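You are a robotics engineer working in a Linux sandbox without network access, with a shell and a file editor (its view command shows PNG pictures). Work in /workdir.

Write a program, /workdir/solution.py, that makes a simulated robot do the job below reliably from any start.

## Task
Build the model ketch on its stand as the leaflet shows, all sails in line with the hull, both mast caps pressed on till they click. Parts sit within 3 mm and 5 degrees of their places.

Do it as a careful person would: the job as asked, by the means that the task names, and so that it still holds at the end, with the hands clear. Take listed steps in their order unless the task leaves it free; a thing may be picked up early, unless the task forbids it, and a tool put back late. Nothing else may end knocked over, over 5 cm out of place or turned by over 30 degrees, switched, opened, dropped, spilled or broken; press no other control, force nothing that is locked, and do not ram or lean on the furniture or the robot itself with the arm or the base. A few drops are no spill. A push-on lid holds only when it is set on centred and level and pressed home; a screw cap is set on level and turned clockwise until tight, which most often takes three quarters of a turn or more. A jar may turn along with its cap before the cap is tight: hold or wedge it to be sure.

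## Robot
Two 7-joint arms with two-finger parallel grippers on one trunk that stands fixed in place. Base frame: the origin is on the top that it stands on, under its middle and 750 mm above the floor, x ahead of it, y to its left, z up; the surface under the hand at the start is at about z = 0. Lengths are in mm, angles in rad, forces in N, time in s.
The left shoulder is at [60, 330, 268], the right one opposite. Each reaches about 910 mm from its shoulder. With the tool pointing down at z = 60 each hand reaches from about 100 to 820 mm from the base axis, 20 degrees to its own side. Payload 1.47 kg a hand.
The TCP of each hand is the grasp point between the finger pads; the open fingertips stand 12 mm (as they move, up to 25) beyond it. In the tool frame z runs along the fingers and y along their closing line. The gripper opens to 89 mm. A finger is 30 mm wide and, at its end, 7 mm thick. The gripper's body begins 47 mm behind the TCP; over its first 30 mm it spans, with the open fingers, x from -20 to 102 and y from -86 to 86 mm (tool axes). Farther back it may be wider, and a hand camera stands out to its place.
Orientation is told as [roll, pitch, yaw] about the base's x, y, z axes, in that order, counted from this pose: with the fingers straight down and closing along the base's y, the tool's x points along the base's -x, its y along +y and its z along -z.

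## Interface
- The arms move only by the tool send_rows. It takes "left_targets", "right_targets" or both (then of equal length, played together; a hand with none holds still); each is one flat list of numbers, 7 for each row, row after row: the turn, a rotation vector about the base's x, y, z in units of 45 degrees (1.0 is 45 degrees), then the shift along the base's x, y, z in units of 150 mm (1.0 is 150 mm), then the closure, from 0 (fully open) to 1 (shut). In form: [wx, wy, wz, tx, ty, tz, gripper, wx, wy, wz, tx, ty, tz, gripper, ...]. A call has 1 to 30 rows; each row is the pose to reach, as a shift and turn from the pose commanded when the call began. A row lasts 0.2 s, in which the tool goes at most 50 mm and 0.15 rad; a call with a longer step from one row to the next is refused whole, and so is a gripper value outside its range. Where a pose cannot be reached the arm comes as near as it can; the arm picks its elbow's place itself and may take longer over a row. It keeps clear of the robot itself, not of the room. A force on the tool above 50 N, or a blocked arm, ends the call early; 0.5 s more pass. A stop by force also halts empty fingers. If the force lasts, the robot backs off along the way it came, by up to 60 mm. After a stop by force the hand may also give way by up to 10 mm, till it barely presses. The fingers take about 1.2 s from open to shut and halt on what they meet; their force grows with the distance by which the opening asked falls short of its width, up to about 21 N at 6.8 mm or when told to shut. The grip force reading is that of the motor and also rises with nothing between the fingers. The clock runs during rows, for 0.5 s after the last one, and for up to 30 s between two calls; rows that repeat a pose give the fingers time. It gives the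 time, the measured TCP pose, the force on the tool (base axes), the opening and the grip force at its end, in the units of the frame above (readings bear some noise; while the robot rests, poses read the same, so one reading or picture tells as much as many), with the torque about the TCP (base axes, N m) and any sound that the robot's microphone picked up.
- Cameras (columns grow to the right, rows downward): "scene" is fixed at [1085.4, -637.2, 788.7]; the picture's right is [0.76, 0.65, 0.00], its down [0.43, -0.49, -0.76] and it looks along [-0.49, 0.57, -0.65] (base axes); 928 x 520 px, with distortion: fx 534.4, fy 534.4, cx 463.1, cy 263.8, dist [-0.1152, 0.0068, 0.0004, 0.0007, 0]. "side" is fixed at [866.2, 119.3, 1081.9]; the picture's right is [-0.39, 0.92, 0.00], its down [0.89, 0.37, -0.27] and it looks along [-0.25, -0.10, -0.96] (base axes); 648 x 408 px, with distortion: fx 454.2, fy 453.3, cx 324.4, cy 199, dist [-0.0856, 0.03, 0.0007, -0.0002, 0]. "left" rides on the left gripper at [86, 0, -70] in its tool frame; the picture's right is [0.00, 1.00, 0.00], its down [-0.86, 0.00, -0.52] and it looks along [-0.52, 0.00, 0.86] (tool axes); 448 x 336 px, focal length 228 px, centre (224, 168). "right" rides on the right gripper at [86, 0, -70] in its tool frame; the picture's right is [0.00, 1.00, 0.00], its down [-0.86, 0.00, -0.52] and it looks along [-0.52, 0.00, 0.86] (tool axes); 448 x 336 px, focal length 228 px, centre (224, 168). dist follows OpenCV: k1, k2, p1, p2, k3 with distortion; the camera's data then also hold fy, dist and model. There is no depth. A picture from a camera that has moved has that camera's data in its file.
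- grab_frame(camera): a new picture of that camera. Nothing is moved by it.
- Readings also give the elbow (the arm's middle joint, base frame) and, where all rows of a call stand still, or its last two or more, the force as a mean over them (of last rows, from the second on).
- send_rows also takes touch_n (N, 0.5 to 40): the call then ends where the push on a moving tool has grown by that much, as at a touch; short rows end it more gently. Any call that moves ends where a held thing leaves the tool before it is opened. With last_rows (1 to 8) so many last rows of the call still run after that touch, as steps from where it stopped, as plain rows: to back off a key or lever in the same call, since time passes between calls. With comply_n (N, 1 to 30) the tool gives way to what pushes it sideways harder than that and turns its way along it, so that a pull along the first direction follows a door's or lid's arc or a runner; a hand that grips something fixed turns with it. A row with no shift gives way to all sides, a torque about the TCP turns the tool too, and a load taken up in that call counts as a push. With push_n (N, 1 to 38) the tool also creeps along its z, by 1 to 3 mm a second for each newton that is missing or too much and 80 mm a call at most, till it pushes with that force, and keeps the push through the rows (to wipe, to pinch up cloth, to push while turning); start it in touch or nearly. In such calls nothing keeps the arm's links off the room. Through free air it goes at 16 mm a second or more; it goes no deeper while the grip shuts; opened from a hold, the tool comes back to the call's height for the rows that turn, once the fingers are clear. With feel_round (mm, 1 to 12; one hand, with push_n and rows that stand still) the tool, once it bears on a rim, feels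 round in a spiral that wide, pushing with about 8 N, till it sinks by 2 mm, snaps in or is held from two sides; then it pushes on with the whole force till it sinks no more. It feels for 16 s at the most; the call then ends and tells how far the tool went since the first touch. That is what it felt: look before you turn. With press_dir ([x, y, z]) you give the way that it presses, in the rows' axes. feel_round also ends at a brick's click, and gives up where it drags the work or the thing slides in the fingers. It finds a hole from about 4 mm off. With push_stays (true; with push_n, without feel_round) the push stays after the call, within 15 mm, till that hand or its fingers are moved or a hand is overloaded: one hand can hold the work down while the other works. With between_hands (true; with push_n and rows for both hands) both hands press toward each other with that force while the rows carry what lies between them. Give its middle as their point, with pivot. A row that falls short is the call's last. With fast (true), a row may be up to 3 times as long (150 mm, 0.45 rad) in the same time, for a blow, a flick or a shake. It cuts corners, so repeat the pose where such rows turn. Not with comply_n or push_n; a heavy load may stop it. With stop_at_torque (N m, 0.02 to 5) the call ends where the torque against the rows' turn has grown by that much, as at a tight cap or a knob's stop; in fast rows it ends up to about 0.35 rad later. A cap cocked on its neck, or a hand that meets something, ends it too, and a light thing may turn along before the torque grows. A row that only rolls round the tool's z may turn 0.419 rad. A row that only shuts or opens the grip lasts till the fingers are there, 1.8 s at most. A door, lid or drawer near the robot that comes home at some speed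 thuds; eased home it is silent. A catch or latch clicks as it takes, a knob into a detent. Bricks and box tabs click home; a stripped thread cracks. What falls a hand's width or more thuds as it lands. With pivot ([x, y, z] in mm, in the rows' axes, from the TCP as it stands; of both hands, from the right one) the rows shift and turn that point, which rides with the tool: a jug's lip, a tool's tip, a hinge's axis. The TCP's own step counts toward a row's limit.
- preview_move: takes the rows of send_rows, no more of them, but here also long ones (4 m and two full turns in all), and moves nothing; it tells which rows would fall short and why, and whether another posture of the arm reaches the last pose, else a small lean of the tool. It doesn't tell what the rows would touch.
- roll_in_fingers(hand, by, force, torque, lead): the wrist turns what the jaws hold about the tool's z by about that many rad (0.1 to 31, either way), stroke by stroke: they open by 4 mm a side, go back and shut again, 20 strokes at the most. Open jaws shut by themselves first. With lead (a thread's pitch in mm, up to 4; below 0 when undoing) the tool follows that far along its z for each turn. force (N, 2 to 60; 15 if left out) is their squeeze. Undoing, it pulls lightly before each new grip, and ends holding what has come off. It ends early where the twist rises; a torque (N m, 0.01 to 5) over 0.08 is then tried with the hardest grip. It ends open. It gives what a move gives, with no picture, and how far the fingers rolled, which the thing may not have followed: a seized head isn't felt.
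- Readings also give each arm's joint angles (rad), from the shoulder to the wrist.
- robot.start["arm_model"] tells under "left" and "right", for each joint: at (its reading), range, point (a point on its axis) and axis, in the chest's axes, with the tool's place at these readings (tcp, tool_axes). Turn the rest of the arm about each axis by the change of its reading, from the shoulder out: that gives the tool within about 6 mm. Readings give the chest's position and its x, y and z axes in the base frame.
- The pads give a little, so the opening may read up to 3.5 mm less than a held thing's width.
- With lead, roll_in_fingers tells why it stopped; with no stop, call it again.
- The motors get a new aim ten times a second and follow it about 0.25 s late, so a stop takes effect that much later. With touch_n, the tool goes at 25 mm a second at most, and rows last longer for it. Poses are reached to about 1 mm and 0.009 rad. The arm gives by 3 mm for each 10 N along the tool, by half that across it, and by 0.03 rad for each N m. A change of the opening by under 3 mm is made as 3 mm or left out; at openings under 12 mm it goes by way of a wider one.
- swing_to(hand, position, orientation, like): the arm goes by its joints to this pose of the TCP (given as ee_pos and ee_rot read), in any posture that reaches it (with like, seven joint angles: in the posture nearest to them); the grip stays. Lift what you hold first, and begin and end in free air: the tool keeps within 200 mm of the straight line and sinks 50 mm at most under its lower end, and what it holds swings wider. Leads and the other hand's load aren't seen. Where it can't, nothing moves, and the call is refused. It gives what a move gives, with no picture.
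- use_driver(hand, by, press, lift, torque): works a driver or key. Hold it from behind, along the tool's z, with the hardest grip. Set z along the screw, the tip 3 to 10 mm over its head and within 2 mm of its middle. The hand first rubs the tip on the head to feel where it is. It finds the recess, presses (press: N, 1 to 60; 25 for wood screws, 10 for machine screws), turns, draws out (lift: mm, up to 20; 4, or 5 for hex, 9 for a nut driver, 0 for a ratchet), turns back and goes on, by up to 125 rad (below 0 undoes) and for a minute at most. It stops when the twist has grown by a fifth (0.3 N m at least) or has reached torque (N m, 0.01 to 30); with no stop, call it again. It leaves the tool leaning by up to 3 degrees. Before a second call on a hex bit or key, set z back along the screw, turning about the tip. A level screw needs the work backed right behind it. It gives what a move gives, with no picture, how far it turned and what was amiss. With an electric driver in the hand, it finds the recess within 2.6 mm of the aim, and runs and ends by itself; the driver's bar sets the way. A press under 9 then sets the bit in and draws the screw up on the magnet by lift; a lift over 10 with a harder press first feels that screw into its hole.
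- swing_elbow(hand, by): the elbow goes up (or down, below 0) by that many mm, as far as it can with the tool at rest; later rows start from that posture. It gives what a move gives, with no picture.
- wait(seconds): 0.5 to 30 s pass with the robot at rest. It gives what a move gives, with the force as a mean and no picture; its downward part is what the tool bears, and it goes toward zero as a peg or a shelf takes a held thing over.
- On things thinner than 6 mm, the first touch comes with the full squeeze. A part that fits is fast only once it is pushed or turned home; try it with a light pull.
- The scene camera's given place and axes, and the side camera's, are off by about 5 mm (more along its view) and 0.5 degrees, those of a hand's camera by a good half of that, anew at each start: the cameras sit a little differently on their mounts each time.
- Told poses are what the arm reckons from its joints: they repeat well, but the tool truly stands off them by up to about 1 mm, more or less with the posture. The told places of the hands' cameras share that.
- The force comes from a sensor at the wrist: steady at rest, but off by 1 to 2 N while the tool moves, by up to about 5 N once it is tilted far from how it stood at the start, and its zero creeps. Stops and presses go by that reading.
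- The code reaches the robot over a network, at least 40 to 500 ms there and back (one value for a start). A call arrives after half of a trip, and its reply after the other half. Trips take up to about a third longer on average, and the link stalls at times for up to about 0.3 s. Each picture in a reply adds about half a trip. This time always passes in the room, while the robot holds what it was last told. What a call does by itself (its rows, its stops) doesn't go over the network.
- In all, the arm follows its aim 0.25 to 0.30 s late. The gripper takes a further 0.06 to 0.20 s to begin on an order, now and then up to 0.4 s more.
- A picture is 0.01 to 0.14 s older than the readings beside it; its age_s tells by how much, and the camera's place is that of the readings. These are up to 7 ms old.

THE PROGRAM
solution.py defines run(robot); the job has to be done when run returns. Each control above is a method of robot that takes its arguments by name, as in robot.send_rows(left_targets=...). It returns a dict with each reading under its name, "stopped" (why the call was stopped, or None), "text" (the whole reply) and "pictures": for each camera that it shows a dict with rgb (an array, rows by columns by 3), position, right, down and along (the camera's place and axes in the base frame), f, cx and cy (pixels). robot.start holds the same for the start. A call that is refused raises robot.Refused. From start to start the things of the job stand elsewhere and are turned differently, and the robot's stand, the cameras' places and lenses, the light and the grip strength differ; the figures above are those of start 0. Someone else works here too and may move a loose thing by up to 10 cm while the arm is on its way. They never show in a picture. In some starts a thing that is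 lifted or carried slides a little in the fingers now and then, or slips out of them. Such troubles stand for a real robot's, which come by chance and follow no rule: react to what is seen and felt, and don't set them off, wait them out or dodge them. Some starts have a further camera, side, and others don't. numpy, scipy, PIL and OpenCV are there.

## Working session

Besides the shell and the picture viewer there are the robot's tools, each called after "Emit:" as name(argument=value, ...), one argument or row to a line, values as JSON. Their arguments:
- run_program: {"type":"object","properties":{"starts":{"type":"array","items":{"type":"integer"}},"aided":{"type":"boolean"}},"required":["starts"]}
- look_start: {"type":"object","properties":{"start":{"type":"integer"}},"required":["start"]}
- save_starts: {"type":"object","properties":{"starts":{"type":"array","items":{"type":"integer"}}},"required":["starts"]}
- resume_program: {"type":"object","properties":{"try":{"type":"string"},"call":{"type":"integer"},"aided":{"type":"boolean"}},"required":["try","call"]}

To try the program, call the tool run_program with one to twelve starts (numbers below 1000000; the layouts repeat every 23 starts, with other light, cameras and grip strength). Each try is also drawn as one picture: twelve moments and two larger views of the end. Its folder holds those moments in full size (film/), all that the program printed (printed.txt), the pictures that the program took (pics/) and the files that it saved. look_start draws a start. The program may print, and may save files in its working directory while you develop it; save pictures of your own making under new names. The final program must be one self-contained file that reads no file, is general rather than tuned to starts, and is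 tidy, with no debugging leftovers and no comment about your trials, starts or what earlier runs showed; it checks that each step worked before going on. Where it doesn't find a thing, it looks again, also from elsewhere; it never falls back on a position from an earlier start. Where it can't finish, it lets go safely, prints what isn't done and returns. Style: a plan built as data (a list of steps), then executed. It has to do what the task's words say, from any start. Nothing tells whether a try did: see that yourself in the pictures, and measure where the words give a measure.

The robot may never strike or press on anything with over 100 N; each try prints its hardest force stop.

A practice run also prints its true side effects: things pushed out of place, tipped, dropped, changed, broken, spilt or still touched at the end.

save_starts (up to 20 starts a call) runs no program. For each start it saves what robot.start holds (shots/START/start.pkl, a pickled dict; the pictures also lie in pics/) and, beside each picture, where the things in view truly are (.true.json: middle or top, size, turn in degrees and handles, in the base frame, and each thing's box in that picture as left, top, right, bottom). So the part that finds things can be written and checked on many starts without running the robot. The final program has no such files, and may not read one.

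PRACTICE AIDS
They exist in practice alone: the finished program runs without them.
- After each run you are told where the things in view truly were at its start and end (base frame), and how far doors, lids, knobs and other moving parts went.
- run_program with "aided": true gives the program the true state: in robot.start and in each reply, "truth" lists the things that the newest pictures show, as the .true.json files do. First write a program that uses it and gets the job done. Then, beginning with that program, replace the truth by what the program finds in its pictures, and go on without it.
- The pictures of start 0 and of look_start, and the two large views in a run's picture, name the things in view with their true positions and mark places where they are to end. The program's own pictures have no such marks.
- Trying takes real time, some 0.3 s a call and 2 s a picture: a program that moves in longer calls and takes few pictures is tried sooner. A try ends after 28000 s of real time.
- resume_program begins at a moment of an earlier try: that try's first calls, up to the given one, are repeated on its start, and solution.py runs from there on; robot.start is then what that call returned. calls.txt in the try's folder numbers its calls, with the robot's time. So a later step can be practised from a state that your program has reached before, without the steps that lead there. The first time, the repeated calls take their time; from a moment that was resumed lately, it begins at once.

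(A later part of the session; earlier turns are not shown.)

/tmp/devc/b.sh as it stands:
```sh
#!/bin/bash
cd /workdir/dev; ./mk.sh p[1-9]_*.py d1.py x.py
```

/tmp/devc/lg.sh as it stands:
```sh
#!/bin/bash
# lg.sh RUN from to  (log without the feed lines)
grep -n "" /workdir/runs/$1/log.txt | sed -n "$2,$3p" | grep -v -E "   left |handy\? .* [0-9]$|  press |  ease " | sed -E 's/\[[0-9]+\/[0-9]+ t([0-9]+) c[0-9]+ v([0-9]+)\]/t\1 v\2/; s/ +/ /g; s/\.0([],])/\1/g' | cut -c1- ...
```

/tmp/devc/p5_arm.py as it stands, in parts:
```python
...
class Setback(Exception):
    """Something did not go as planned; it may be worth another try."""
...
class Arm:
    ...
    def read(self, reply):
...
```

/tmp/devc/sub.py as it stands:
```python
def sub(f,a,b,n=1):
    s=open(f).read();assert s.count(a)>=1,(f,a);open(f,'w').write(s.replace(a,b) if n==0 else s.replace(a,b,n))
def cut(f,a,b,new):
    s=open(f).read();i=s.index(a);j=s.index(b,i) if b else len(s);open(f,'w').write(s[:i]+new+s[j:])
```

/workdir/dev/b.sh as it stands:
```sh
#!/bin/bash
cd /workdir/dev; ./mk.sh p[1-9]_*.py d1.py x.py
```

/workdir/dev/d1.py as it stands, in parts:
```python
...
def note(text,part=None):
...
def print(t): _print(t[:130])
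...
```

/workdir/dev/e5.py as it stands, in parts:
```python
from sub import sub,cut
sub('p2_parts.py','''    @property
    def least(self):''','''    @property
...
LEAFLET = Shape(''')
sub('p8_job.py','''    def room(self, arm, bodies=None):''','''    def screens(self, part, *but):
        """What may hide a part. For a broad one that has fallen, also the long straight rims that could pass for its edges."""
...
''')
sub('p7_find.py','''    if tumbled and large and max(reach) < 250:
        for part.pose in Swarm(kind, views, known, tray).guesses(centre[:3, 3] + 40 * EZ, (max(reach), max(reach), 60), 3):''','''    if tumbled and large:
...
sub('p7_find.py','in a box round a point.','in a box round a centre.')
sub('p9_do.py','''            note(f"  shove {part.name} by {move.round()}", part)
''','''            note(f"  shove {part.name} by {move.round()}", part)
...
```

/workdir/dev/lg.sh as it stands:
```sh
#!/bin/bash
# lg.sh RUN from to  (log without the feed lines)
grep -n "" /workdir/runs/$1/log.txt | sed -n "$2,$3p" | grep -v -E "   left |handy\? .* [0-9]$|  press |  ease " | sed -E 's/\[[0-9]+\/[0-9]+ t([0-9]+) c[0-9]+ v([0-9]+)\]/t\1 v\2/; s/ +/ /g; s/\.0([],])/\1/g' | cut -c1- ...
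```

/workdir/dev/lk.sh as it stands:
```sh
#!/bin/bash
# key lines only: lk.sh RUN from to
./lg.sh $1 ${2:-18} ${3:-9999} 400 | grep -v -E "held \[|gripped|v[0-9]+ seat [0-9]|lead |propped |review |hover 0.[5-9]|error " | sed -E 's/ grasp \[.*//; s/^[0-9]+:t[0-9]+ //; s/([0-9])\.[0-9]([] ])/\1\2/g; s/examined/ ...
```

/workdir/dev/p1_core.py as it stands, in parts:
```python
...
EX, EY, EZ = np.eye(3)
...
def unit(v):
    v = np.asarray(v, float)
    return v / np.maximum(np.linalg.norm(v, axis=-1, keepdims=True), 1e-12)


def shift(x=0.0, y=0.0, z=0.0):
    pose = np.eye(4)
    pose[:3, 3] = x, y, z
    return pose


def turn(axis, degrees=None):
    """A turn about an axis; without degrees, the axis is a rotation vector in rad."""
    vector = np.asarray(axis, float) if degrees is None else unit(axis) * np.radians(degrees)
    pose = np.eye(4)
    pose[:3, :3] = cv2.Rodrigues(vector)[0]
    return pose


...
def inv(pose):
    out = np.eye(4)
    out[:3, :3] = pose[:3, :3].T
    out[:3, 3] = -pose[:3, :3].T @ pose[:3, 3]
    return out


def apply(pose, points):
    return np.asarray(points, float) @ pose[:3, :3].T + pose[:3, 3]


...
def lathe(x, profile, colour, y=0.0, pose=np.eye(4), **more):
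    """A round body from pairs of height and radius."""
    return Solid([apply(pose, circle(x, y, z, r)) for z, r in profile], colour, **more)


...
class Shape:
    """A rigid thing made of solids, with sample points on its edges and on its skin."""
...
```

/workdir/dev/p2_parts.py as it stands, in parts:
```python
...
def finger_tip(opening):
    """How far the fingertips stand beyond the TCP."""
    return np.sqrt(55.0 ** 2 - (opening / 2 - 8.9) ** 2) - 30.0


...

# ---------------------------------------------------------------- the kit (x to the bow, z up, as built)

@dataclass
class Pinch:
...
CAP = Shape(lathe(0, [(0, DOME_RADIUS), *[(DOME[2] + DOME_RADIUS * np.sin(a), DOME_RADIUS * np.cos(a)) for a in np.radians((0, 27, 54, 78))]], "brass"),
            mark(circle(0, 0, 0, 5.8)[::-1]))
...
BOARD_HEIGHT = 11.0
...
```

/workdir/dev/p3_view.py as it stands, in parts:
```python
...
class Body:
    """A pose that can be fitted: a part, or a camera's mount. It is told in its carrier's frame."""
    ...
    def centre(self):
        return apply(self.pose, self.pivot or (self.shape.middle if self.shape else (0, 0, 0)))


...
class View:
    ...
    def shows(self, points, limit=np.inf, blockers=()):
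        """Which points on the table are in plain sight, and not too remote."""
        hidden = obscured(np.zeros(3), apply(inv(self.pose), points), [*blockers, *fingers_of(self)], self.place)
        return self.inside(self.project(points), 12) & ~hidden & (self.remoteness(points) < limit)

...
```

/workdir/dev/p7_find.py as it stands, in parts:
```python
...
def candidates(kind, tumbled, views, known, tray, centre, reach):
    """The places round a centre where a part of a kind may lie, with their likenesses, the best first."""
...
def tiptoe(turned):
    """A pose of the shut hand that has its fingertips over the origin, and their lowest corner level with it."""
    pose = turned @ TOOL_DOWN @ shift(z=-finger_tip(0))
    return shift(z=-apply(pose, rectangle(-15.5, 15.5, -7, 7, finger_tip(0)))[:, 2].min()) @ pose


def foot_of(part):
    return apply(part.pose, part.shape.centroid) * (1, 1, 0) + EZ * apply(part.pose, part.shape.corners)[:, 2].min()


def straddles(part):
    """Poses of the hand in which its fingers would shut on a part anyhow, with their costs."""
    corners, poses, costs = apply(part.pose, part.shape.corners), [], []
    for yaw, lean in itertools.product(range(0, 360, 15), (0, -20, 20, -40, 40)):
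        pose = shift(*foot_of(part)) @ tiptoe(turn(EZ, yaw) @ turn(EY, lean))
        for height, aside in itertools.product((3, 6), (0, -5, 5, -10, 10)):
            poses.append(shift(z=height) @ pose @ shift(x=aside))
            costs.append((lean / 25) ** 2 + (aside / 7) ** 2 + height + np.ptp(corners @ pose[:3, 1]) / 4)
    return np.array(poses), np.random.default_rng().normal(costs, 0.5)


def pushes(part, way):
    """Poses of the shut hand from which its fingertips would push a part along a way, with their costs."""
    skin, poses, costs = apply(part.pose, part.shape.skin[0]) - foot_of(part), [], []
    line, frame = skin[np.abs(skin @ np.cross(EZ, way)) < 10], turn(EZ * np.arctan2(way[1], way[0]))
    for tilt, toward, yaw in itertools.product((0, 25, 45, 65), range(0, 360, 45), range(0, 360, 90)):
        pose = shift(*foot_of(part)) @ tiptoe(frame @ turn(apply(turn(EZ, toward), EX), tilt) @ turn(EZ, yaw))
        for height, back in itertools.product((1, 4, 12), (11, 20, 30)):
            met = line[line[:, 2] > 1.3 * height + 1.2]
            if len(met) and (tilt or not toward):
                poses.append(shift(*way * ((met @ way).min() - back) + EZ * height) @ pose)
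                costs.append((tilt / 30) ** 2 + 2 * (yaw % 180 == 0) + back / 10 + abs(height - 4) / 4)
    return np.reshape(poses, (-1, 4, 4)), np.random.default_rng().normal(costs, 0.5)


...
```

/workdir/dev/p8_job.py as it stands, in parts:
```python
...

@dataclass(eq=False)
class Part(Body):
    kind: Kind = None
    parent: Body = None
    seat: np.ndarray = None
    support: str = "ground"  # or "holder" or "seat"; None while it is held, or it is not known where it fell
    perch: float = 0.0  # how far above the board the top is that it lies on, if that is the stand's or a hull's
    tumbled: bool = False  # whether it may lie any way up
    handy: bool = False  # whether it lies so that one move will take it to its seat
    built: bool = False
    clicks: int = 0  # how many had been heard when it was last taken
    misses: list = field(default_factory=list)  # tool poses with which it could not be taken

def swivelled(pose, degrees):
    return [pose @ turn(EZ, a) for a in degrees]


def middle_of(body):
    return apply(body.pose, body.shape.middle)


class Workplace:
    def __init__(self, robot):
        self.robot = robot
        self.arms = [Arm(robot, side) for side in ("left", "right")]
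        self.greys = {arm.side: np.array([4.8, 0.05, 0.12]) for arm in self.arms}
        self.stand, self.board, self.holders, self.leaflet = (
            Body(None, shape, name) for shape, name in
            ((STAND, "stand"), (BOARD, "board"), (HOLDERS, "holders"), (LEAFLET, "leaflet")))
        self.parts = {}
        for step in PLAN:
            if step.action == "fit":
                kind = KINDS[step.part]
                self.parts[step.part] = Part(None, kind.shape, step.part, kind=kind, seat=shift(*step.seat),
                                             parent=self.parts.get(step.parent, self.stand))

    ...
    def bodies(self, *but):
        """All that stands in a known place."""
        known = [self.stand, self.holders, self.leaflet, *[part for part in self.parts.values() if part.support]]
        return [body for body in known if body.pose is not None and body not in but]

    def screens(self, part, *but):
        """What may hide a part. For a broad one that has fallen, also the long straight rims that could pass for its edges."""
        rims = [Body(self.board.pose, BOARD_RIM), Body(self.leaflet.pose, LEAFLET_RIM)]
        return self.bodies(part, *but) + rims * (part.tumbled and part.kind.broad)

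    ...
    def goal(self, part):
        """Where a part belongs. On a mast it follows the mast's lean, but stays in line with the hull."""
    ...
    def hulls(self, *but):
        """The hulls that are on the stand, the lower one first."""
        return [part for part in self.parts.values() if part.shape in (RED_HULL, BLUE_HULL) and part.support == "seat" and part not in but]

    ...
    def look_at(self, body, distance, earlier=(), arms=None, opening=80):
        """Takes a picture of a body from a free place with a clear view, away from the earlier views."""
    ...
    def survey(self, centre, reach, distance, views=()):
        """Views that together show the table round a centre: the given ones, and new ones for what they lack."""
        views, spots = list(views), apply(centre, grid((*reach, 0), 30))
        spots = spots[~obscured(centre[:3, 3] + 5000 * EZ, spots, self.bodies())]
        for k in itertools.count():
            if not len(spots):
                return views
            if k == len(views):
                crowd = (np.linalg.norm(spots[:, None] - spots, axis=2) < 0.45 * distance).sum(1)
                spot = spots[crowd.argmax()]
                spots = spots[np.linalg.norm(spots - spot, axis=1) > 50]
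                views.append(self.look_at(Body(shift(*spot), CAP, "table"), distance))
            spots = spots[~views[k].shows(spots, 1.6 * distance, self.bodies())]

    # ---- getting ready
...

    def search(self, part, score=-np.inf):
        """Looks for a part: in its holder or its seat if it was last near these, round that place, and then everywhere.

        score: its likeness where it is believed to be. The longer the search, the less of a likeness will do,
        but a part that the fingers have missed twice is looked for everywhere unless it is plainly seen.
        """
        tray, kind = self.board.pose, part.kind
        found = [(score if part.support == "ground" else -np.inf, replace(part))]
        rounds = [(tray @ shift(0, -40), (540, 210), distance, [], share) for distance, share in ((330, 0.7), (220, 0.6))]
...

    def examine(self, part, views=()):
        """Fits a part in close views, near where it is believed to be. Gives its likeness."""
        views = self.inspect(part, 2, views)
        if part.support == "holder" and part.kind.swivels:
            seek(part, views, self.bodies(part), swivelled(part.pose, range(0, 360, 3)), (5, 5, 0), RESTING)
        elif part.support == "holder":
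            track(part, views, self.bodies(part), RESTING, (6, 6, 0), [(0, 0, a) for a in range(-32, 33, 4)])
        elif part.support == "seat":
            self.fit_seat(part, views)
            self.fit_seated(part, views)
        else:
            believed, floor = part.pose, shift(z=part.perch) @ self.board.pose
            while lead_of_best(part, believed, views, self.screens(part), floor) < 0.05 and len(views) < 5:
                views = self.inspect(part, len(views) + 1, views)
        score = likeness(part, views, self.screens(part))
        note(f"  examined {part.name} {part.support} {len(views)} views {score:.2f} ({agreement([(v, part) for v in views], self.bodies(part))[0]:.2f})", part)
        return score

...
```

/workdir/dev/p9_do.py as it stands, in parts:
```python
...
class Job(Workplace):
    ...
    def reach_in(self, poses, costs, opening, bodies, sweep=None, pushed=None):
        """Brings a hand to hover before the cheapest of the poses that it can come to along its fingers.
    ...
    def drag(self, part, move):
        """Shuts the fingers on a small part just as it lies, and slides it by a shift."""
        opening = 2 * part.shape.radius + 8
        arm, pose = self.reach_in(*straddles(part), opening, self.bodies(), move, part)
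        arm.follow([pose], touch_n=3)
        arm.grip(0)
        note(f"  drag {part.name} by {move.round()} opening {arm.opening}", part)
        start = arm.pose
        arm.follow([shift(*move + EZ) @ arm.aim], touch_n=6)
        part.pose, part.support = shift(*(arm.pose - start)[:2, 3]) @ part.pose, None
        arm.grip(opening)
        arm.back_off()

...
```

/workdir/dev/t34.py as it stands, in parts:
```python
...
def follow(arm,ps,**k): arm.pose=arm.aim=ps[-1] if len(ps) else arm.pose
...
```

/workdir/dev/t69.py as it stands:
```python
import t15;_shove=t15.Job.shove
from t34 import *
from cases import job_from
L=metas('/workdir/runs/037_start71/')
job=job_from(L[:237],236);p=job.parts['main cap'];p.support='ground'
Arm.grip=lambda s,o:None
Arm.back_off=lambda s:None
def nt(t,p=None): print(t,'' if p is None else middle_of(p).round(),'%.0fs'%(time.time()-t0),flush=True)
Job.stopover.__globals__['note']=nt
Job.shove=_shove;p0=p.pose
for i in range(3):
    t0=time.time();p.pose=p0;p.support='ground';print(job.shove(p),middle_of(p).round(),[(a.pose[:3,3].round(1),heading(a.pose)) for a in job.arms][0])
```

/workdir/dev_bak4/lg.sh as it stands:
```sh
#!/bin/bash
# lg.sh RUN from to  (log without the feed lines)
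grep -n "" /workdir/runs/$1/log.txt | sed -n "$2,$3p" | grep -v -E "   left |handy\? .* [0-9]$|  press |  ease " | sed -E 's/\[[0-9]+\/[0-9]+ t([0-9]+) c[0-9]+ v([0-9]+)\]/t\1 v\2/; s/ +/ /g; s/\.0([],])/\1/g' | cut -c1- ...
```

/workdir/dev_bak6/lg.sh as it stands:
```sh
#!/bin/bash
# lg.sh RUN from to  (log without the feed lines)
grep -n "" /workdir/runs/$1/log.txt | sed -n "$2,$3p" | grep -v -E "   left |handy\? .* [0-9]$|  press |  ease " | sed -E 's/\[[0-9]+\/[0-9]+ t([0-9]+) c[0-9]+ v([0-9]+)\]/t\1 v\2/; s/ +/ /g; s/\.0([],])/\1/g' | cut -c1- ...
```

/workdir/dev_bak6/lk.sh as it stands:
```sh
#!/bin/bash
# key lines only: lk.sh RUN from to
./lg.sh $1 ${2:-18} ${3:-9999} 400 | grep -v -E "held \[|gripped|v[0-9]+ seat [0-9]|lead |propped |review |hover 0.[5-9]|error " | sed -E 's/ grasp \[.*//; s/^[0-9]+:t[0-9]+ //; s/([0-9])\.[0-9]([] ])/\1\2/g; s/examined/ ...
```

```bash
cd /workdir/dev; python - <<'E'
from sub import sub,cut
cut('p7_find.py','def straddles(','def pushes(','''def straddles(part):
    """Poses of the hand in which its fingers would shut on a part anyhow, with their costs."""
    corners, poses, costs = apply(part.pose, part.shape.corners), [], []
    for yaw, lean in itertools.product(range(0, 360, 15), (0, -20, 20, -40, 40)):
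        upright = shift(*foot_of(part)) @ tiptoe(turn(EZ, yaw) @ turn(EY, lean))
        for height, aside in itertools.product((1, 4, 12), (0, -6, 6, -12, 12)):
            pose = shift(*aside * unit(upright[:3, 0] * (1, 1, 0)) + EZ * height) @ upright
            off, _, depth = apply(inv(pose) @ part.pose, part.shape.centroid) - finger_tip(0) * EZ
            if depth < -2 and abs(off) < 13:
                poses.append(pose)
                costs.append((lean / 25) ** 2 + (off / 7) ** 2 + max(0, depth + 8) + np.ptp(corners @ pose[:3, 1]) / 4)
    return np.reshape(poses, (-1, 4, 4)), np.random.default_rng().normal(costs, 0.5)


''')
sub('p9_do.py','''        opening = 2 * part.shape.radius + 8
        arm, pose = self.reach_in(*straddles(part), opening, self.bodies(), move, part)
        arm.follow([pose], touch_n=3)
''','''        poses, costs = straddles(part)
        opening = 2 * part.shape.radius + 8
        arm, pose = self.reach_in(shift(z=2.5) @ poses, costs, opening, self.bodies(), move, part)
        arm.follow([pose, shift(z=-2.5) @ pose], touch_n=3)
''')
E
timeout 300 python t69.py 0 0 0 0; ./b.sh
```

```text
    reach in left 10.1 tilt 0  2s
  drag main cap by [34. 83.  0.] opening 88.8 [464. 280.   8.] 2s
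True [498. 364.   8.] (array([497. , 376.2,  26.5]), np.float64(89.99999999999999))
    reach in left 10.0 tilt 0  1s
  drag main cap by [85. 85.  0.] opening 88.8 [464. 280.   8.] 1s
True [548. 365.   8.] (array([547.5, 377.9,  26.5]), np.float64(-90.00000000000001))
    reach in left 10.8 tilt 0  1s
  drag main cap by [34. 83.  0.] opening 88.8 [464. 280.   8.] 1s
True [498. 364.   8.] (array([497. , 376.2,  26.5]), np.float64(89.99999999999999))
```

```bash
cd /workdir/dev; sed -i 's/itertools.product((1, 4, 12), (0, -6, 6, -12, 12))/itertools.product((1, 4, 12), (0, -6, 6, -10, 10, -12, 12))/' p7_find.py; timeout 300 python t69.py 0 0 0 0; ./b.sh
```

```text
    reach in left 8.9 tilt 0  1s
  drag main cap by [34. 83.  0.] opening 88.8 [464. 280.   8.] 1s
True [498. 364.   8.] (array([497. , 374.2,  26.5]), np.float64(-90.00000000000001))
    reach in left 9.2 tilt 0  1s
  drag main cap by [64. 64.  0.] opening 88.8 [464. 280.   8.] 1s
True [527. 344.   8.] (array([526.2, 354.7,  26.5]), np.float64(89.99999999999999))
    reach in left 10.3 tilt 0  1s
  drag main cap by [ 0. 90.  0.] opening 88.8 [464. 280.   8.] 1s
True [464. 370.   8.] (array([462.6, 383. ,  26.5]), np.float64(89.99999999999999))
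```

Emit:
run_program(
  starts=[71,75,97,78,90,79],
  aided=true,
)

```text
start 71: the program ran to its end; ended at 2388 s after 1741 calls; force stops 0; side effects: none; picture: runs/038_start71/film.png
truly, at the start (base frame, mm): red lower hull middle [675.0, -380.0, 28.0], turned 90.0 degrees; blue upper hull middle [713.0, 96.0, 34.0], turned -90.0 degrees; rudder middle [600.0, -502.0, 49.0], turned 90.0 degrees; bowsprit middle [600.0, 159.0, 25.0], turned -89.0 degrees; deck cabin middle [547.0, -444.0, 25.0], turned 115.0 degrees; lifebuoy middle [558.0, -351.0, 15.0], turned -149.0 degrees; water cask middle [599.0, 18.0, 21.0], turned -69.0 degrees; dinghy middle [551.0, -22.0, 19.0], turned -78.0 degrees; fore hatch middle [628.0, -69.0, 18.0], turned 2.0 degrees; long mast middle [525.0, 245.0, 109.0], turned 90.0 degrees; short mast middle [525.0, -545.0, 71.0], turned 90.0 degrees; large sail middle [410.0, -446.0, 75.0], turned 90.0 degrees; topsail middle [410.0, 206.0, 42.0], turned 90.0 degrees; small sail middle [495.0, -449.0, 63.0], turned 90.0 degrees; foresail middle [490.0, 138.0, 84.0], turned 90.0 degrees; mast cap middle [598.0, 269.0, 18.0], turned 29.0 degrees
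truly, at the end (base frame, mm): red lower hull middle [500.0, -159.0, 58.0], turned 90.0 degrees; blue upper hull middle [500.0, -159.0, 88.0], turned 90.0 degrees; rudder middle [500.0, -310.0, 78.0], turned 90.0 degrees; bowsprit middle [499.0, 3.0, 91.0], turned -140.0 degrees; deck cabin middle [500.0, -227.0, 101.0], turned 90.0 degrees; lifebuoy middle [501.0, -227.0, 111.0], turned 103.0 degrees; water cask middle [500.0, -193.0, 97.0], turned 26.0 degrees; dinghy middle [500.0, -151.0, 95.0], turned -90.0 degrees; fore hatch middle [499.0, -88.0, 94.0], turned 0.0 degrees; long mast middle [499.0, -117.0, 185.0], turned 34.0 degrees; short mast middle [500.0, -261.0, 147.0], turned 160.0 degrees; large sail middle [500.0, -177.0, 175.0], turned 91.0 degrees; topsail middle [498.0, -157.0, 236.0], turned 90.0 degrees; small sail middle [500.0, -299.0, 162.0], turned 90.0 degrees; foresail middle [499.0, -28.0, 160.0], turned 90.0 degrees; mast cap middle [500.0, -262.0, 204.0], turned -176.0 degrees
The ketch is built.

start 75: the program ran to its end; ended at 2512 s after 1671 calls; force stops 0; side effects: none; picture: runs/038_start75/film.png
truly, at the start (base frame, mm): red lower hull middle [625.0, -330.0, 28.0], turned 90.0 degrees; blue upper hull middle [659.0, 64.0, 34.0], turned -89.0 degrees; rudder middle [550.0, -452.0, 49.0], turned 90.0 degrees; bowsprit middle [550.0, 209.0, 25.0], turned -87.0 degrees; deck cabin middle [437.0, -512.0, 25.0], turned 92.0 degrees; lifebuoy middle [481.0, -263.0, 15.0], turned 64.0 degrees; water cask middle [694.0, -272.0, 8.0], turned -92.0 degrees; dinghy middle [684.0, -155.0, 15.0], turned 1.0 degrees; fore hatch middle [538.0, -120.0, 18.0], turned -167.0 degrees; long mast middle [475.0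, 295.0, 109.0], turned 90.0 degrees; short mast middle [475.0, -495.0, 71.0], turned 90.0 degrees; large sail middle [360.0, -396.0, 75.0], turned 90.0 degrees; topsail middle [360.0, 256.0, 42.0], turned 90.0 degrees; small sail middle [445.0, -399.0, 63.0], turned 90.0 degrees; foresail middle [440.0, 188.0, 84.0], turned 90.0 degrees; mast cap middle [571.0, -50.0, 18.0], turned 148.0 degrees
truly, at the end (base frame, mm): red lower hull middle [450.0, -109.0, 58.0], turned 90.0 degrees; blue upper hull middle [450.0, -109.0, 88.0], turned 90.0 degrees; rudder middle [450.0, -260.0, 78.0], turned 90.0 degrees; bowsprit middle [451.0, 53.0, 91.0], turned -157.0 degrees; deck cabin middle [450.0, -177.0, 101.0], turned -90.0 degrees; lifebuoy middle [450.0, -177.0, 111.0], turned 18.0 degrees; water cask middle [450.0, -143.0, 97.0], turned -160.0 degrees; dinghy middle [450.0, -102.0, 95.0], turned 90.0 degrees; fore hatch middle [450.0, -39.0, 94.0], turned 90.0 degrees; long mast middle [450.0, -67.0, 185.0], turned -22.0 degrees; short mast middle [450.0, -210.0, 147.0], turned 146.0 degrees; large sail middle [449.0, -127.0, 175.0], turned 89.0 degrees; topsail middle [450.0, -107.0, 236.0], turned 90.0 degrees; small sail middle [449.0, -249.0, 162.0], turned 89.0 degrees; foresail middle [451.0, 22.0, 160.0], turned 90.0 degrees; mast cap middle [450.0, -212.0, 204.0], turned 143.0 degrees
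[684/230 t797 c469 v83] SETBACK the bowsprit slipped out
The ketch is built.

start 97: the simulator could not run this start; take another

start 78: the program ran to its end; ended at 556 s after 309 calls; force stops 0; side effects: none; picture: runs/038_start78/film.png
truly, at the start (base frame, mm): red lower hull middle [730.0, -328.0, 28.0], turned 90.0 degrees; blue upper hull middle [726.0, 131.0, 34.0], turned 90.0 degrees; rudder middle [656.0, -451.0, 49.0], turned 92.0 degrees; bowsprit middle [651.0, 210.0, 25.0], turned -30.0 degrees; deck cabin middle [534.0, -321.0, 25.0], turned 89.0 degrees; lifebuoy middle [586.0, -252.0, 15.0], turned 138.0 degrees; water cask middle [769.0, -115.0, 21.0], turned -52.0 degrees; dinghy middle [578.0, 58.0, 19.0], turned -171.0 degrees; fore hatch middle [576.0, -299.0, 18.0], turned -15.0 degrees; long mast middle [575.0, 296.0, 109.0], turned 90.0 degrees; short mast middle [581.0, -494.0, 71.0], turned 90.0 degrees; large sail middle [497.0, -387.0, 75.0], turned 122.0 degrees; topsail middle [460.0, 256.0, 42.0], turned 90.0 degrees; small sail middle [548.0, -398.0, 62.0], turned 87.0 degrees; foresail middle [541.0, 189.0, 84.0], turned 91.0 degrees; mast cap middle [707.0, -93.0, 18.0], turned -3.0 degrees
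truly, at the end (base frame, mm): red lower hull middle [730.0, -328.0, 28.0], turned 90.0 degrees; blue upper hull middle [726.0, 131.0, 34.0], turned 90.0 degrees; rudder middle [656.0, -451.0, 49.0], turned 92.0 degrees; bowsprit middle [651.0, 210.0, 25.0], turned -30.0 degrees; deck cabin middle [534.0, -321.0, 25.0], turned 89.0 degrees; lifebuoy middle [586.0, -252.0, 15.0], turned 138.0 degrees; water cask middle [769.0, -115.0, 21.0], turned -52.0 degrees; dinghy middle [578.0, 58.0, 19.0], turned -171.0 degrees; fore hatch middle [576.0, -299.0, 18.0], turned -15.0 degrees; long mast middle [575.0, 296.0, 109.0], turned 90.0 degrees; short mast middle [581.0, -494.0, 71.0], turned 90.0 degrees; large sail middle [497.0, -387.0, 75.0], turned 122.0 degrees; topsail middle [460.0, 256.0, 42.0], turned 90.0 degrees; small sail middle [548.0, -398.0, 62.0], turned 87.0 degrees; foresail middle [541.0, 189.0, 84.0], turned 91.0 degrees; mast cap middle [707.0, -93.0, 18.0], turned -3.0 degrees
[65/21 t65 c46 v8] SETBACK the stand is covered or missing
[120/43 t143 c89 v16] SETBACK the stand is covered or missing
[208/67 t218 c132 v24] SETBACK the stand is covered or missing
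[270/92 t295 c175 v32] SETBACK the stand is covered or missing
[331/117 t375 c219 v40] SETBACK the stand is covered or missing
[388/142 t454 c263 v48] SETBACK the stand is covered or missing
[443/166 t530 c305 v56] SETBACK the stand is covered or missing
Stopped: the stand is covered or missing. Not done: fit red hull, fit blue hull, fit rudder, fit bowsprit, fit cask, fit hatch, fi

start 90: the program ran to its end; ended at 2126 s after 1562 calls; force stops 0; side effects: none; picture: runs/038_start90/film.png
truly, at the start (base frame, mm): red lower hull middle [725.0, -330.0, 28.0], turned 90.0 degrees; blue upper hull middle [734.0, 70.0, 34.0], turned 87.0 degrees; rudder middle [650.0, -452.0, 49.0], turned 90.0 degrees; bowsprit middle [650.0, 209.0, 25.0], turned -83.0 degrees; deck cabin middle [604.0, -330.0, 25.0], turned -70.0 degrees; lifebuoy middle [726.0, -127.0, 15.0], turned -113.0 degrees; water cask middle [673.0, 82.0, 21.0], turned 180.0 degrees; dinghy middle [570.0, -256.0, 19.0], turned 148.0 degrees; fore hatch middle [603.0, 85.0, 18.0], turned -98.0 degrees; long mast middle [575.0, 295.0, 109.0], turned 90.0 degrees; short mast middle [575.0, -495.0, 71.0], turned 90.0 degrees; large sail middle [460.0, -396.0, 75.0], turned 90.0 degrees; topsail middle [460.0, 256.0, 42.0], turned 90.0 degrees; small sail middle [545.0, -399.0, 63.0], turned 90.0 degrees; foresail middle [540.0, 188.0, 84.0], turned 90.0 degrees; mast cap middle [737.0, 263.0, 18.0], turned 63.0 degrees
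truly, at the end (base frame, mm): red lower hull middle [550.0, -109.0, 58.0], turned 90.0 degrees; blue upper hull middle [550.0, -109.0, 88.0], turned 90.0 degrees; rudder middle [550.0, -260.0, 78.0], turned 90.0 degrees; bowsprit middle [550.0, 53.0, 91.0], turned -143.0 degrees; deck cabin middle [550.0, -176.0, 101.0], turned -90.0 degrees; lifebuoy middle [550.0, -177.0, 111.0], turned -13.0 degrees; water cask middle [550.0, -143.0, 97.0], turned 178.0 degrees; dinghy middle [550.0, -101.0, 95.0], turned 90.0 degrees; fore hatch middle [550.0, -39.0, 94.0], turned -180.0 degrees; long mast middle [550.0, -67.0, 185.0], turned 51.0 degrees; short mast middle [550.0, -211.0, 147.0], turned -52.0 degrees; large sail middle [551.0, -127.0, 175.0], turned 90.0 degrees; topsail middle [551.0, -107.0, 236.0], turned 91.0 degrees; small sail middle [551.0, -249.0, 162.0], turned 91.0 degrees; foresail middle [550.0, 22.0, 160.0], turned 90.0 degrees; mast cap middle [549.0, -212.0, 204.0], turned -163.0 degrees
The ketch is built.

start 79: the program ran to its end; ended at 3422 s after 2159 calls; force stops 0; side effects: none; picture: runs/038_start79/film.png
truly, at the start (base frame, mm): red lower hull middle [775.0, -280.0, 28.0], turned 90.0 degrees; blue upper hull middle [808.0, 275.0, 34.0], turned -95.0 degrees; rudder middle [700.0, -402.0, 49.0], turned 90.0 degrees; bowsprit middle [700.0, 259.0, 25.0], turned -87.0 degrees; deck cabin middle [638.0, -285.0, 25.0], turned 155.0 degrees; lifebuoy middle [753.0, -100.0, 15.0], turned 139.0 degrees; water cask middle [678.0, 78.0, 21.0], turned 85.0 degrees; dinghy middle [621.0, -215.0, 19.0], turned 149.0 degrees; fore hatch middle [694.0, -65.0, 18.0], turned -63.0 degrees; long mast middle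 [625.0, 345.0, 109.0], turned 90.0 degrees; short mast middle [625.0, -445.0, 71.0], turned 90.0 degrees; large sail middle [510.0, -346.0, 75.0], turned 90.0 degrees; topsail middle [510.0, 306.0, 42.0], turned 90.0 degrees; small sail middle [595.0, -349.0, 63.0], turned 90.0 degrees; foresail middle [590.0, 238.0, 84.0], turned 90.0 degrees; mast cap middle [653.0, 228.0, 18.0], turned -178.0 degrees
truly, at the end (base frame, mm): red lower hull middle [600.0, -59.0, 58.0], turned 90.0 degrees; blue upper hull middle [600.0, -59.0, 88.0], turned 90.0 degrees; rudder middle [600.0, -210.0, 78.0], turned 90.0 degrees; bowsprit middle [600.0, 103.0, 91.0], turned -143.0 degrees; deck cabin middle [638.0, -285.0, 25.0], turned 155.0 degrees; lifebuoy middle [753.0, -100.0, 15.0], turned 139.0 degrees; water cask middle [600.0, -93.0, 97.0], turned 36.0 degrees; dinghy middle [197.0, -357.0, 8.0], turned -155.0 degrees; fore hatch middle [600.0, 11.0, 94.0], turned 180.0 degrees; long mast middle [625.0, 345.0, 109.0], turned 90.0 degrees; short mast middle [625.0, -445.0, 71.0], turned 90.0 degrees; large sail middle [510.0, -346.0, 75.0], turned 90.0 degrees; topsail middle [510.0, 306.0, 41.0], turned 90.0 degrees; small sail middle [595.0, -349.0, 62.0], turned 90.0 degrees; foresail middle [590.0, 239.0, 84.0], turned 90.0 degrees; mast cap middle [653.0, 228.0, 18.0], turned -178.0 degrees
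[622/126 t930 c692 v103] SETBACK the dinghy slipped out
[937/256 t1392 c969 v154] SETBACK the dinghy is not where it was
[1268/411 t1889 c1271 v212] SETBACK the dinghy is nowhere to be seen
[2075/774 t3281 c2116 v355] SETBACK the dinghy is nowhere to be seen
Stopped: dev: no more searching. Not done: fit dinghy, fit cabin, fit lifebuoy, fit short mast, fit long mast, fit small sail, fit
```

```bash
cd /workdir/dev; ./lk.sh 038_start79 98 260 190 | head -70
```

```text
v62 fed True short -0 rel [-1 -0 -0]
v64 ex rudder seat 2 0.58 (0.61) at [ 600 -209 78] hd 90 tilt 2 TRUE [600, -210, 79] 90 3
v64 == fit bowsprit
v66 ex bowsprit holder 2 0.71 (0.72) at [700 260 25] hd 90 tilt 0 TRUE [700, 260, 25] -29 90
v66 take bowsprit left cost 8 tilt 15
v73 fed True short -1 rel [-1 -0 0]
v75 ex bowsprit seat 2 0.59 (0.59) at [600 102 90] hd 90 tilt 0 TRUE [600, 102, 91] -147 90
v75 == fit cask
v77 ex cask ground 2 0.65 (0.65) at [678 78 20] hd 11 tilt 0 TRUE [678, 78, 21] 85 0
v77 take cask left cost 2 tilt 8
v84 fed True short -0 rel [-0 -0 -0]
v86 ex cask seat 2 0.33 (0.36) at [600 -94 96] hd -60 tilt 0 TRUE [600, -95, 97] 36 0
v86 == fit hatch
v88 ex hatch ground 2 0.64 (0.66) at [694 -64 18] hd 27 tilt 0 TRUE [694, -65, 18] -63 0
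v88 take hatch right cost 5 tilt 0
v95 fed True short -0 rel [ 0. 0 -0. ]
v97 ex hatch seat 2 0.53 (0.57) at [600 10 93] hd 90 tilt 0 TRUE [600, 10, 94] -180 0
v97 == fit dinghy
v99 ex dinghy ground 2 0.65 (0.70) at [ 427. -518 8] hd 89 tilt 0 TRUE [427, -518, 8] -90 0
v99 take dinghy right cost 5 tilt 0
v103 HEARD thud
v103 STOPPED stopped in row 8 (right hand): the held thing left the tool; the commanded pose is now the
v103 SETBACK the dinghy slipped out
v110 search dinghy 5 perch 0 [-0.03, -0.05, -0.15, -0.16, -0.18, -0.23]
v121 search dinghy 11 perch 0 [0.02, -0.03, -0.03, -0.06, -0.07, -0.32]
v124 search dinghy 3 perch 77 [0.24, 0.2, 0.17, 0.16, 0.07, -0.11]
v126 ex dinghy ground 2 0.24 (0.33) at [599 51 99] hd 92 tilt 89 TRUE [197, -357, 8] -155 157
v128 ex dinghy ground 2 0.27 (0.44) at [624. -82 104. ] hd 90 tilt 91 TRUE [197, -357, 8] -155 157
v132 search dinghy 4 perch 17 [0.08, -0.12, -0.14, -0.14, -0.18, -0.26]
v153 search dinghy 21 perch 0 [-0.02, -0.1, -0.11, -0.14, -0.23, -0.25]
v153 handy? dinghy None
v153 stopovers [15] enough 18
v153 take dinghy right cost 9 tilt 9
v154 hover 0.03 at [623 -81 104. ] hd 90 tilt 91 TRUE [197, -357, 8] -155 157
v154 SETBACK the dinghy is not where it was
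v158 ex dinghy ground 2 0.11 (0.27) at [623 -84 98. ] hd -82 tilt 119 TRUE [197, -357, 8] -155 157
v160 ex dinghy seat 2 0.08 (0.21) at [600. -51 97] hd 89 tilt 0 TRUE [197, -357, 8] -155 157
v164 search dinghy 4 perch 0 [-0.13, -0.23, -0.23, -0.31, -0.33, -0.34]
v167 search dinghy 3 perch 77 [0.32, 0.31, 0.23, 0.23, 0.19, 0.08]
v171 ex dinghy ground 4 0.06 (0.19) at [ 589 -162 97] hd -81 tilt 119 TRUE [197, -357, 8] -155 157
v173 ex dinghy ground 2 0.10 (0.21) at [ 592 -164 97] hd 75 tilt 118 TRUE [197, -357, 8] -155 157
v175 ex dinghy ground 2 0.14 (0.33) at [622 -59. 101. ] hd 90 tilt 85 TRUE [197, -357, 8] -155 157
v179 search dinghy 4 perch 17 [0.06, -0.14, -0.15, -0.2, -0.2, -0.22]
v191 search dinghy 12 perch 0 [-0.04, -0.07, -0.07, -0.24, -0.25, -0.27]
v212 search dinghy 21 perch 0 [-0.12, -0.12, -0.13, -0.17, -0.23, -0.29]
v212 SETBACK the dinghy is nowhere to be seen
v216 ex dinghy seat 2 0.03 (0.15) at [600. -52 95] hd 90 tilt 0 TRUE [197, -357, 8] -155 157
v220 search dinghy 4 perch 0 [0.03, -0.08, -0.2, -0.21, -0.22, -0.24]
v223 search dinghy 3 perch 76 [0.34, 0.32, 0.2, 0.18, 0.16, 0.03]
v225 ex dinghy ground 2 0.16 (0.29) at [ 588. -166 95] hd 96 tilt 0 TRUE [197, -357, 8] -155 157
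v227 ex dinghy ground 2 0.29 (0.41) at [595 46 93] hd -100 tilt 116 TRUE [197, -357, 8] -155 157
v231 search dinghy 4 perch 17 [-0.01, -0.01, -0.07, -0.13, -0.22, -0.23]
v242 search dinghy 11 perch 0 [0.01, -0.14, -0.16, -0.17, -0.18, -0.21]
v265 search dinghy 23 perch 0 [0.05, -0.12, -0.16, -0.18, -0.26, -0.26]
v265 handy? dinghy None
v265 reach in right 10 tilt 45
v265 shove dinghy by [111. 46. 0.] at [595 46 93] hd -100 tilt 116 TRUE [197, -357, 8] -155 157
v270 search dinghy 5 perch 0 [-0.06, -0.07, -0.09, -0.12, -0.12, -0.13]
v281 search dinghy 11 perch 0 [0.01, -0.07, -0.07, -0.12, -0.14, -0.23]
v284 search dinghy 3 perch 76 [0.28, 0.13, 0.09, 0.07, 0.05, 0.04]
v286 ex dinghy ground 2 0.32 (0.41) at [603. 48 98] hd 90 tilt 88 TRUE [197, -357, 8] -155 157
v290 search dinghy 4 perch 17 [-0.04, -0.07, -0.07, -0.1, -0.23, -0.26]
v309 search dinghy 19 perch 0 [0, -0.13, -0.17, -0.17, -0.24, -0]
v309 handy? dinghy None
v309 reach in left 5 tilt 25
v309 shove dinghy by [-85. 85. 0.] at [603. 48 98] hd 90 tilt 88 TRUE [197, -357, 8] -155 157
v312 search dinghy 3 perch 0 [-0.06, -0.07, -0.08, -0.19, -0.19, -0.32]
v315 search dinghy 3 perch 76 [0.22, 0.19, 0.15, 0.1, 0.04, 0.02]
v317 ex dinghy ground 2 0.25 (0.35) at [599 48 98] hd 93 tilt 89 TRUE [197, -357, 8] -155 157
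v321 search dinghy 4 perch 17 [0, -0.06, -0.12, -0.14, -0.24, -0.26]
```

```bash
cd /workdir/dev; grep -n "cap" ../runs/038_start71/log.txt | grep -v "error\|held" | cut -c1-170 | head -30; grep "leaflet\|blocked" ../runs/038_start75/log.txt | cut -c1-150
```

```text
15:[221/72 t168 c100 v17] found mizzen cap 0.30 at [598.2 267.7  18.5] hd 34.7 tilt 90.0 TRUE [598.0, 269.0, 18.0] 29.0 90
16:[272/78 t294 c165 v30]   search main cap 13 views perch 0 [0.32, 0.05, -0.02, -0.02, -0.02, -0.04]
18:[281/79 t320 c179 v32]   examined main cap ground 2 views 0.03 (0.23) at [468.  286.   10.3] hd 11.2 tilt 79.2 TRUE [598.0, 269.0, 18.0] 29.0 90
19:[351/90 t486 c293 v52]   search main cap 20 views perch 0 [0.49, 0.19, 0.08, -0.09, -0.2, -0.23]
21:[360/91 t515 c307 v54]   examined main cap ground 2 views 0.57 (0.60) at [524.7 324.    8. ] hd -44.6 tilt 89.7 TRUE [598.0, 269.0, 18.0] 29.0 90
59:[465/129 t664 c407 v68]   handy? mizzen cap 14
61:[479/130 t703 c422 v70]   examined main cap ground 2 views 0.55 (0.58) at [524.6 323.9   8. ] hd -44.8 tilt 89.7 TRUE [598.0, 269.0, 18.0] 29.0 90
62:[482/133 t703 c422 v70]   handy? main cap 13
357:[1172/211 t1890 c1377 v235] == fit mizzen cap
360:[1191/213 t1939 c1409 v239]   examined mizzen cap ground 2 views 0.53 (0.59) at [597.7 269.4  18.4] hd 27.3 tilt 89.8 TRUE [597.0, 269.0, 17.0] 28.0 90
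361:[1194/216 t1939 c1409 v239]   take mizzen cap left cost 14.9 tilt 33 grasp [-21.5   0.   13.7] z [ 0.87  0.   -0.5 ] x [-0.5   0.   -0.87] open 33.1
379:[1238/220 t2017 c1468 v248]   examined mizzen cap seat 2 views 0.54 (0.56) at [ 501.1 -263.7  204.8] hd -14.7 tilt 2.0 TRUE [501.0, -263.0, 205.0] -175.0 1
381:[1238/220 t2017 c1468 v248] == press mizzen cap
406:[1265/220 t2051 c1498 v248] == fit main cap
409:[1279/221 t2085 c1523 v252]   examined main cap ground 2 views 0.53 (0.59) at [524.6 324.2   7.8] hd -45.0 tilt 89.6 TRUE [500.0, -262.0, 204.0] -176.0 1
410:[1282/224 t2085 c1523 v252]   take main cap left cost 12.6 tilt 45 grasp [21.9  0.  14.8] z [-0.71  0.   -0.71] x [-0.71  0.    0.71] open 33.1
428:[1322/228 t2143 c1571 v261]   examined main cap seat 2 views 0.60 (0.61) at [ 499.4 -120.   281. ] hd 60.2 tilt 2.1 TRUE [500.0, -262.0, 204.0] -176.0 1
430:[1322/228 t2143 c1571 v261] == press main cap
[12/3 t11 c8 v0] leaflet 0.41 [265.3 -41.8   0.7]
[112/24 t156 c86 v16] leaflet 0.44 [277.5 -25.2   1.2]
```

```bash
cd /workdir/dev; for f in ../runs/03[3-8]*/log.txt; do awk -v f=$(echo $f|cut -d/ -f3) '/search .* perch/{split($0,a,"perch ");split(a[2],b," ");p=b[1]} /examined .* ground/{ if (p>0) print f,p,$0 } /==|take/{p=0}' $f; done | python -c "
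import sys,re
for l in sys.stdin:
    m=re.search(r'examined (.*) ground (\d) views (\S+) \((\S+)\) at \[(.*?)\].*TRUE \[(.*?)\]',l)
    if not m: continue
    import numpy as np
    a=np.array(m[5].split(),float);b=np.array(m[6].split(','),float)
    print(l.split()[0],l.split()[1],m[1],m[3],m[4],'TRUE' if np.linalg.norm(a-b)<12 else 'false')
" | sort -k7,7 -k4,4n | awk '{print}' | sort -t' ' -k1,1 | awk '$NF=="TRUE" || $(NF-2)>0.2' | tr '\n' ';'
```

```text
033_start62 76 main cap 0.21 0.24 false;033_start63 75 foresail 0.30 0.35 false;033_start63 76 foresail 0.28 0.33 false;033_start65 76 topsail 0.29 0.37 false;033_start65 76 topsail 0.32 0.41 false;033_start65 76 topsail 0.32 0.41 false;033_start65 76 topsail 0.36 0.46 false;033_start65 76 topsail 0.38 0.47 false;038_start79 76 dinghy 0.25 0.35 false;038_start79 76 dinghy 0.29 0.41 false;038_start79 76 dinghy 0.32 0.41 false;038_start79 77 dinghy 0.24 0.33 false;038_start79 77 dinghy 0.27 0.44 false;
```

```bash
cd /workdir/dev; python - <<'E'
from sub import sub,cut
cut('p8_job.py','    def search(','    def examine(','''    def sweeps(self, part):
        """Where to look for a part, in turn: round its last place, on the stand, all over the board and then the table."""
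        tray = self.board.pose
        board, table = Sweep(tray @ shift(0, -40), (540, 210), 330, 0.7), Sweep(shift(450, tray[1, 3], BOARD_HEIGHT), (340, 700), 330, 0.7)
        last = replace(board, distance=220, share=0.6)
        if part.pose is None:
            return [board, table, last]
        spot, pile = middle_of(part), [self.stand, *self.hulls()]
        tops = [Sweep(under[-1].pose @ shift(z=under[-1].shape.solids[0].corners[:, 2].max() + 1), (140, 30), 200, 0.6, under)
                for under in (pile, pile[:1])[:len(pile)]]
        by_stand = np.abs(apply(inv(self.stand.pose), spot)[:2] / (220, 100)).max() < 1
        return [Sweep(shift(*spot[:2], BOARD_HEIGHT), (150, 150), 300, 0.8), *([*tops, board] if by_stand else [board, *tops]), table, last]

    def search(self, part, score=-np.inf):
        """Looks for a part: in its holder or its seat if it was last near these, and then farther and farther afield.

        score: its likeness where it is believed to be. The longer the search, the less of a likeness will do,
        but a part that the fingers have missed twice is looked for everywhere unless it is plainly seen.
        """
        tray, kind, sweeps = self.board.pose, part.kind, self.sweeps(part)
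        found = [(score if part.support == "ground" else -np.inf, replace(part))]
        part.tumbled, part.support, part.handy = part.tumbled or part.support != "ground", None, False
        for support, pose in (("seat", self.goal(part)), ("holder", None if kind.holder is None else tray @ kind.holder)):
            guess = replace(part, pose=pose, support=support)
            near = part.pose is not None and pose is not None and np.linalg.norm((middle_of(guess) - middle_of(part))[:2]) < 40
            if near and self.examine(guess) > 0.83 * kind.sure:
                part.pose, part.support = guess.pose, support
                return
        for area in sweeps:
            views = self.survey(area.centre, area.reach, area.distance)
            perch = area.centre[2, 3] - 1 - BOARD_HEIGHT if area.under else 0.0
            offers = candidates(kind, part.tumbled, views, self.screens(part, *area.under), shift(z=perch) @ tray, area.centre, np.add(area.reach, 30))
            note(f"  search {part.name} {len(views)} views perch {perch:.0f} {[round(float(score), 2) for score, _ in offers]}")
            doubt = 0.3 * kind.sure * bool(area.under)  # the fittings up there easily pass for a part
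            for score, pose in offers[:3]:
                if score > 0.1 + doubt and max(found, key=first)[0] < kind.sure - doubt:
                    guess = replace(part, pose=pose, support="ground", perch=perch)
                    found.append((self.examine(guess) - doubt, guess))
            score, guess = max(found, key=first)
            if score > kind.sure * (area.share if len(part.misses) < 2 or area is sweeps[-1] else 1):
                part.pose, part.support, part.perch = guess.pose, "ground", guess.perch
                return
            part.tumbled = True
        raise Setback(f"the {part.name} is nowhere to be seen")

''')
sub('p8_job.py','''def swivelled(''','''@dataclass(eq=False)
class Area:
    """A level rectangle in which a part is looked for."""
    centre: np.ndarray
    reach: tuple
    distance: float  # from how far it is looked at
    share: float  # how much of a sure likeness will do there
    under: list = ()  # the bodies on top of which it lies


def swivelled(''')
s=open('p8_job.py').read().replace('Sweep(','Area(').replace('def sweeps','def areas').replace('self.sweeps(','self.areas(').replace('sweeps','areas');open('p8_job.py','w').write(s)
sub('p8_job.py','''                views.append(self.look_at(Body(shift(*spot), CAP, "table"), distance))
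            spots = spots[~views[k].shows(spots, 1.6 * distance, self.bodies())]
''','''                views.append(self.look_at(Body(shift(*spot), CAP, "table"), distance))
            spots = spots[~views[k].shows(spots, 1.6 * distance, self.bodies())]
''')
sub('p8_job.py','''        self.parts = {}
''','''        self.pedestals = [Body(shift(*arm.shoulder[:2]), PEDESTAL) for arm in self.arms]
        self.parts = {}
''')
sub('p8_job.py','known = [self.stand, self.holders, self.leaflet, *[','known = [self.stand, self.holders, self.leaflet, *self.pedestals, *[')
sub('p2_parts.py','''

# ---------------------------------------------------------------- the kit''','''PEDESTAL = Shape(lathe(0, [(0, 72), (12, 72), (170, 58)], None, drawn=False), spacing=8)


# ---------------------------------------------------------------- the kit''')
E
sed -n 20,26p p2_parts.py; grep -n "def lathe" -A8 p1_core.py; grep -n "def shows" -A10 p3_view.py; grep -n "def obscured" -A22 p*.py; grep -n "def cover" -A12 p3_view.py
```

```text
LENS = (86, 0, -70)
PALM = Shape(Solid([rectangle(-24, 24, -50, 50, -45), rectangle(-38, 38, -50, 50, -150)]),
             lathe(0, [(-292, 38), (-150, 38)], None), box(-53, -26, 17, -114, -76, None), box(-10, 10, 10, -177, -155, None, -46),
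             plate([(72, -80), (94, -60), (108, -84), (86, -101)], 15, None),
             plate([(36, -115), (78, -86), (86, -96), (36, -128)], 6, None), spacing=20)
PEDESTAL = Shape(lathe(0, [(0, 72), (12, 72), (170, 58)], None, drawn=False), spacing=8)

159:def lathe(x, profile, colour, y=0.0, pose=np.eye(4), **more):
160-    """A round body from pairs of height and radius."""
161-    return Solid([apply(pose, circle(x, y, z, r)) for z, r in profile], colour, **more)
162-
163-
164-def plate(outline, half, colour, **more):
165-    """A plate in the plane y = 0 from pairs of x and z."""
166-    return Solid([[(x, y, z) for x, z in outline] for y in (-half, half)], colour, **more)
167-
99:    def shows(self, points, limit=np.inf, blockers=()):
100-        """Which points on the table are in plain sight, and not too remote."""
101-        hidden = obscured(np.zeros(3), apply(inv(self.pose), points), [*blockers, *fingers_of(self)], self.place)
102-        return self.inside(self.project(points), 12) & ~hidden & (self.remoteness(points) < limit)
103-
104-    def sample(self, pixels, image=None):
105-        """The image's values at pixels given as a 2-D array of (u, v)."""
106-        pixels = pixels.astype(np.float32)
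107-        return cv2.remap(self.image if image is None else image, pixels[..., 0], pixels[..., 1],
108-                         cv2.INTER_LINEAR, borderMode=cv2.BORDER_REPLICATE)
109-
p3_view.py:27:def obscured(eye, points, blockers, place=lambda body: body.pose):
p3_view.py-28-    """Which points lie behind one of the blocking bodies."""
p3_view.py-29-    hidden = np.zeros(len(points), bool)
p3_view.py-30-    rays = unit(points - eye)
p3_view.py-31-    for other in blockers:
p3_view.py-32-        pose = place(other)
p3_view.py-33-        to_middle = apply(pose, other.shape.middle) - eye
p3_view.py-34-        near = ~hidden & (to_middle @ to_middle - (rays @ to_middle) ** 2 < (other.shape.radius + 3) ** 2)
p3_view.py-35-        if near.any():
p3_view.py-36-            back = inv(pose)
p3_view.py-37-            hidden[near] = other.shape.hides(apply(back, eye), apply(back, points[near]), -1.0 if other.name == "finger" else 0.3)
p3_view.py-38-    return hidden
p3_view.py-39-
p3_view.py-40-
p3_view.py-41-def grain_of(image):
p3_view.py-42-    """The direction of the edges at each pixel, as the cosine and sine of twice its angle; 0 where there are none."""
p3_view.py-43-    du, dv = (cv2.Sobel(image, cv2.CV_32F, k, 1 - k, scale=1 / 8) for k in (1, 0))
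p3_view.py-44-    uu, vv, uv = (du * du).sum(2), (dv * dv).sum(2), (du * dv).sum(2)
p3_view.py-45-    return np.dstack([uu - vv, 2 * uv]) / (cv2.dilate(uu + vv, np.ones((3, 3))) + 1.5)[..., None]
p3_view.py-46-
p3_view.py-47-
p3_view.py-48-def grain_across(normals):
p3_view.py-49-    return np.c_[normals[:, 0] ** 2 - normals[:, 1] ** 2, 2 * normals[:, 0] * normals[:, 1]]
148:    def cover(self, bodies):
149-        """The pixels that bodies cover, as ones."""
150-        solids = [apply(self.place(body), solid.corners) for body in bodies for solid in body.shape.solids]
151-        return paint(np.zeros(self.size[::-1], np.float32), [self.pixels(corners[corners[:, 2] > 15]) for corners in solids])
152-
153-    def tints(self):
154-        """Each pixel's brightness, redness and yellowness, as logarithms and counted from the board's grey."""
155-        return np.float32(np.log(self.rgb + 8.0) @ [[1 / 3, 1, 0.5], [1 / 3, -1, 0.5], [1 / 3, 0, -1]] - self.grey)
156-
157-    def balance(self, tray, bodies, otherwise):
158-        """Notes where the board lies and reads its grey, if enough of it shows."""
159-        self.tray = tray
160-        pixels = self.project(apply(tray, grid((400, 150, 0), 12) + BOARD.middle * (1, 1, 0)))
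```

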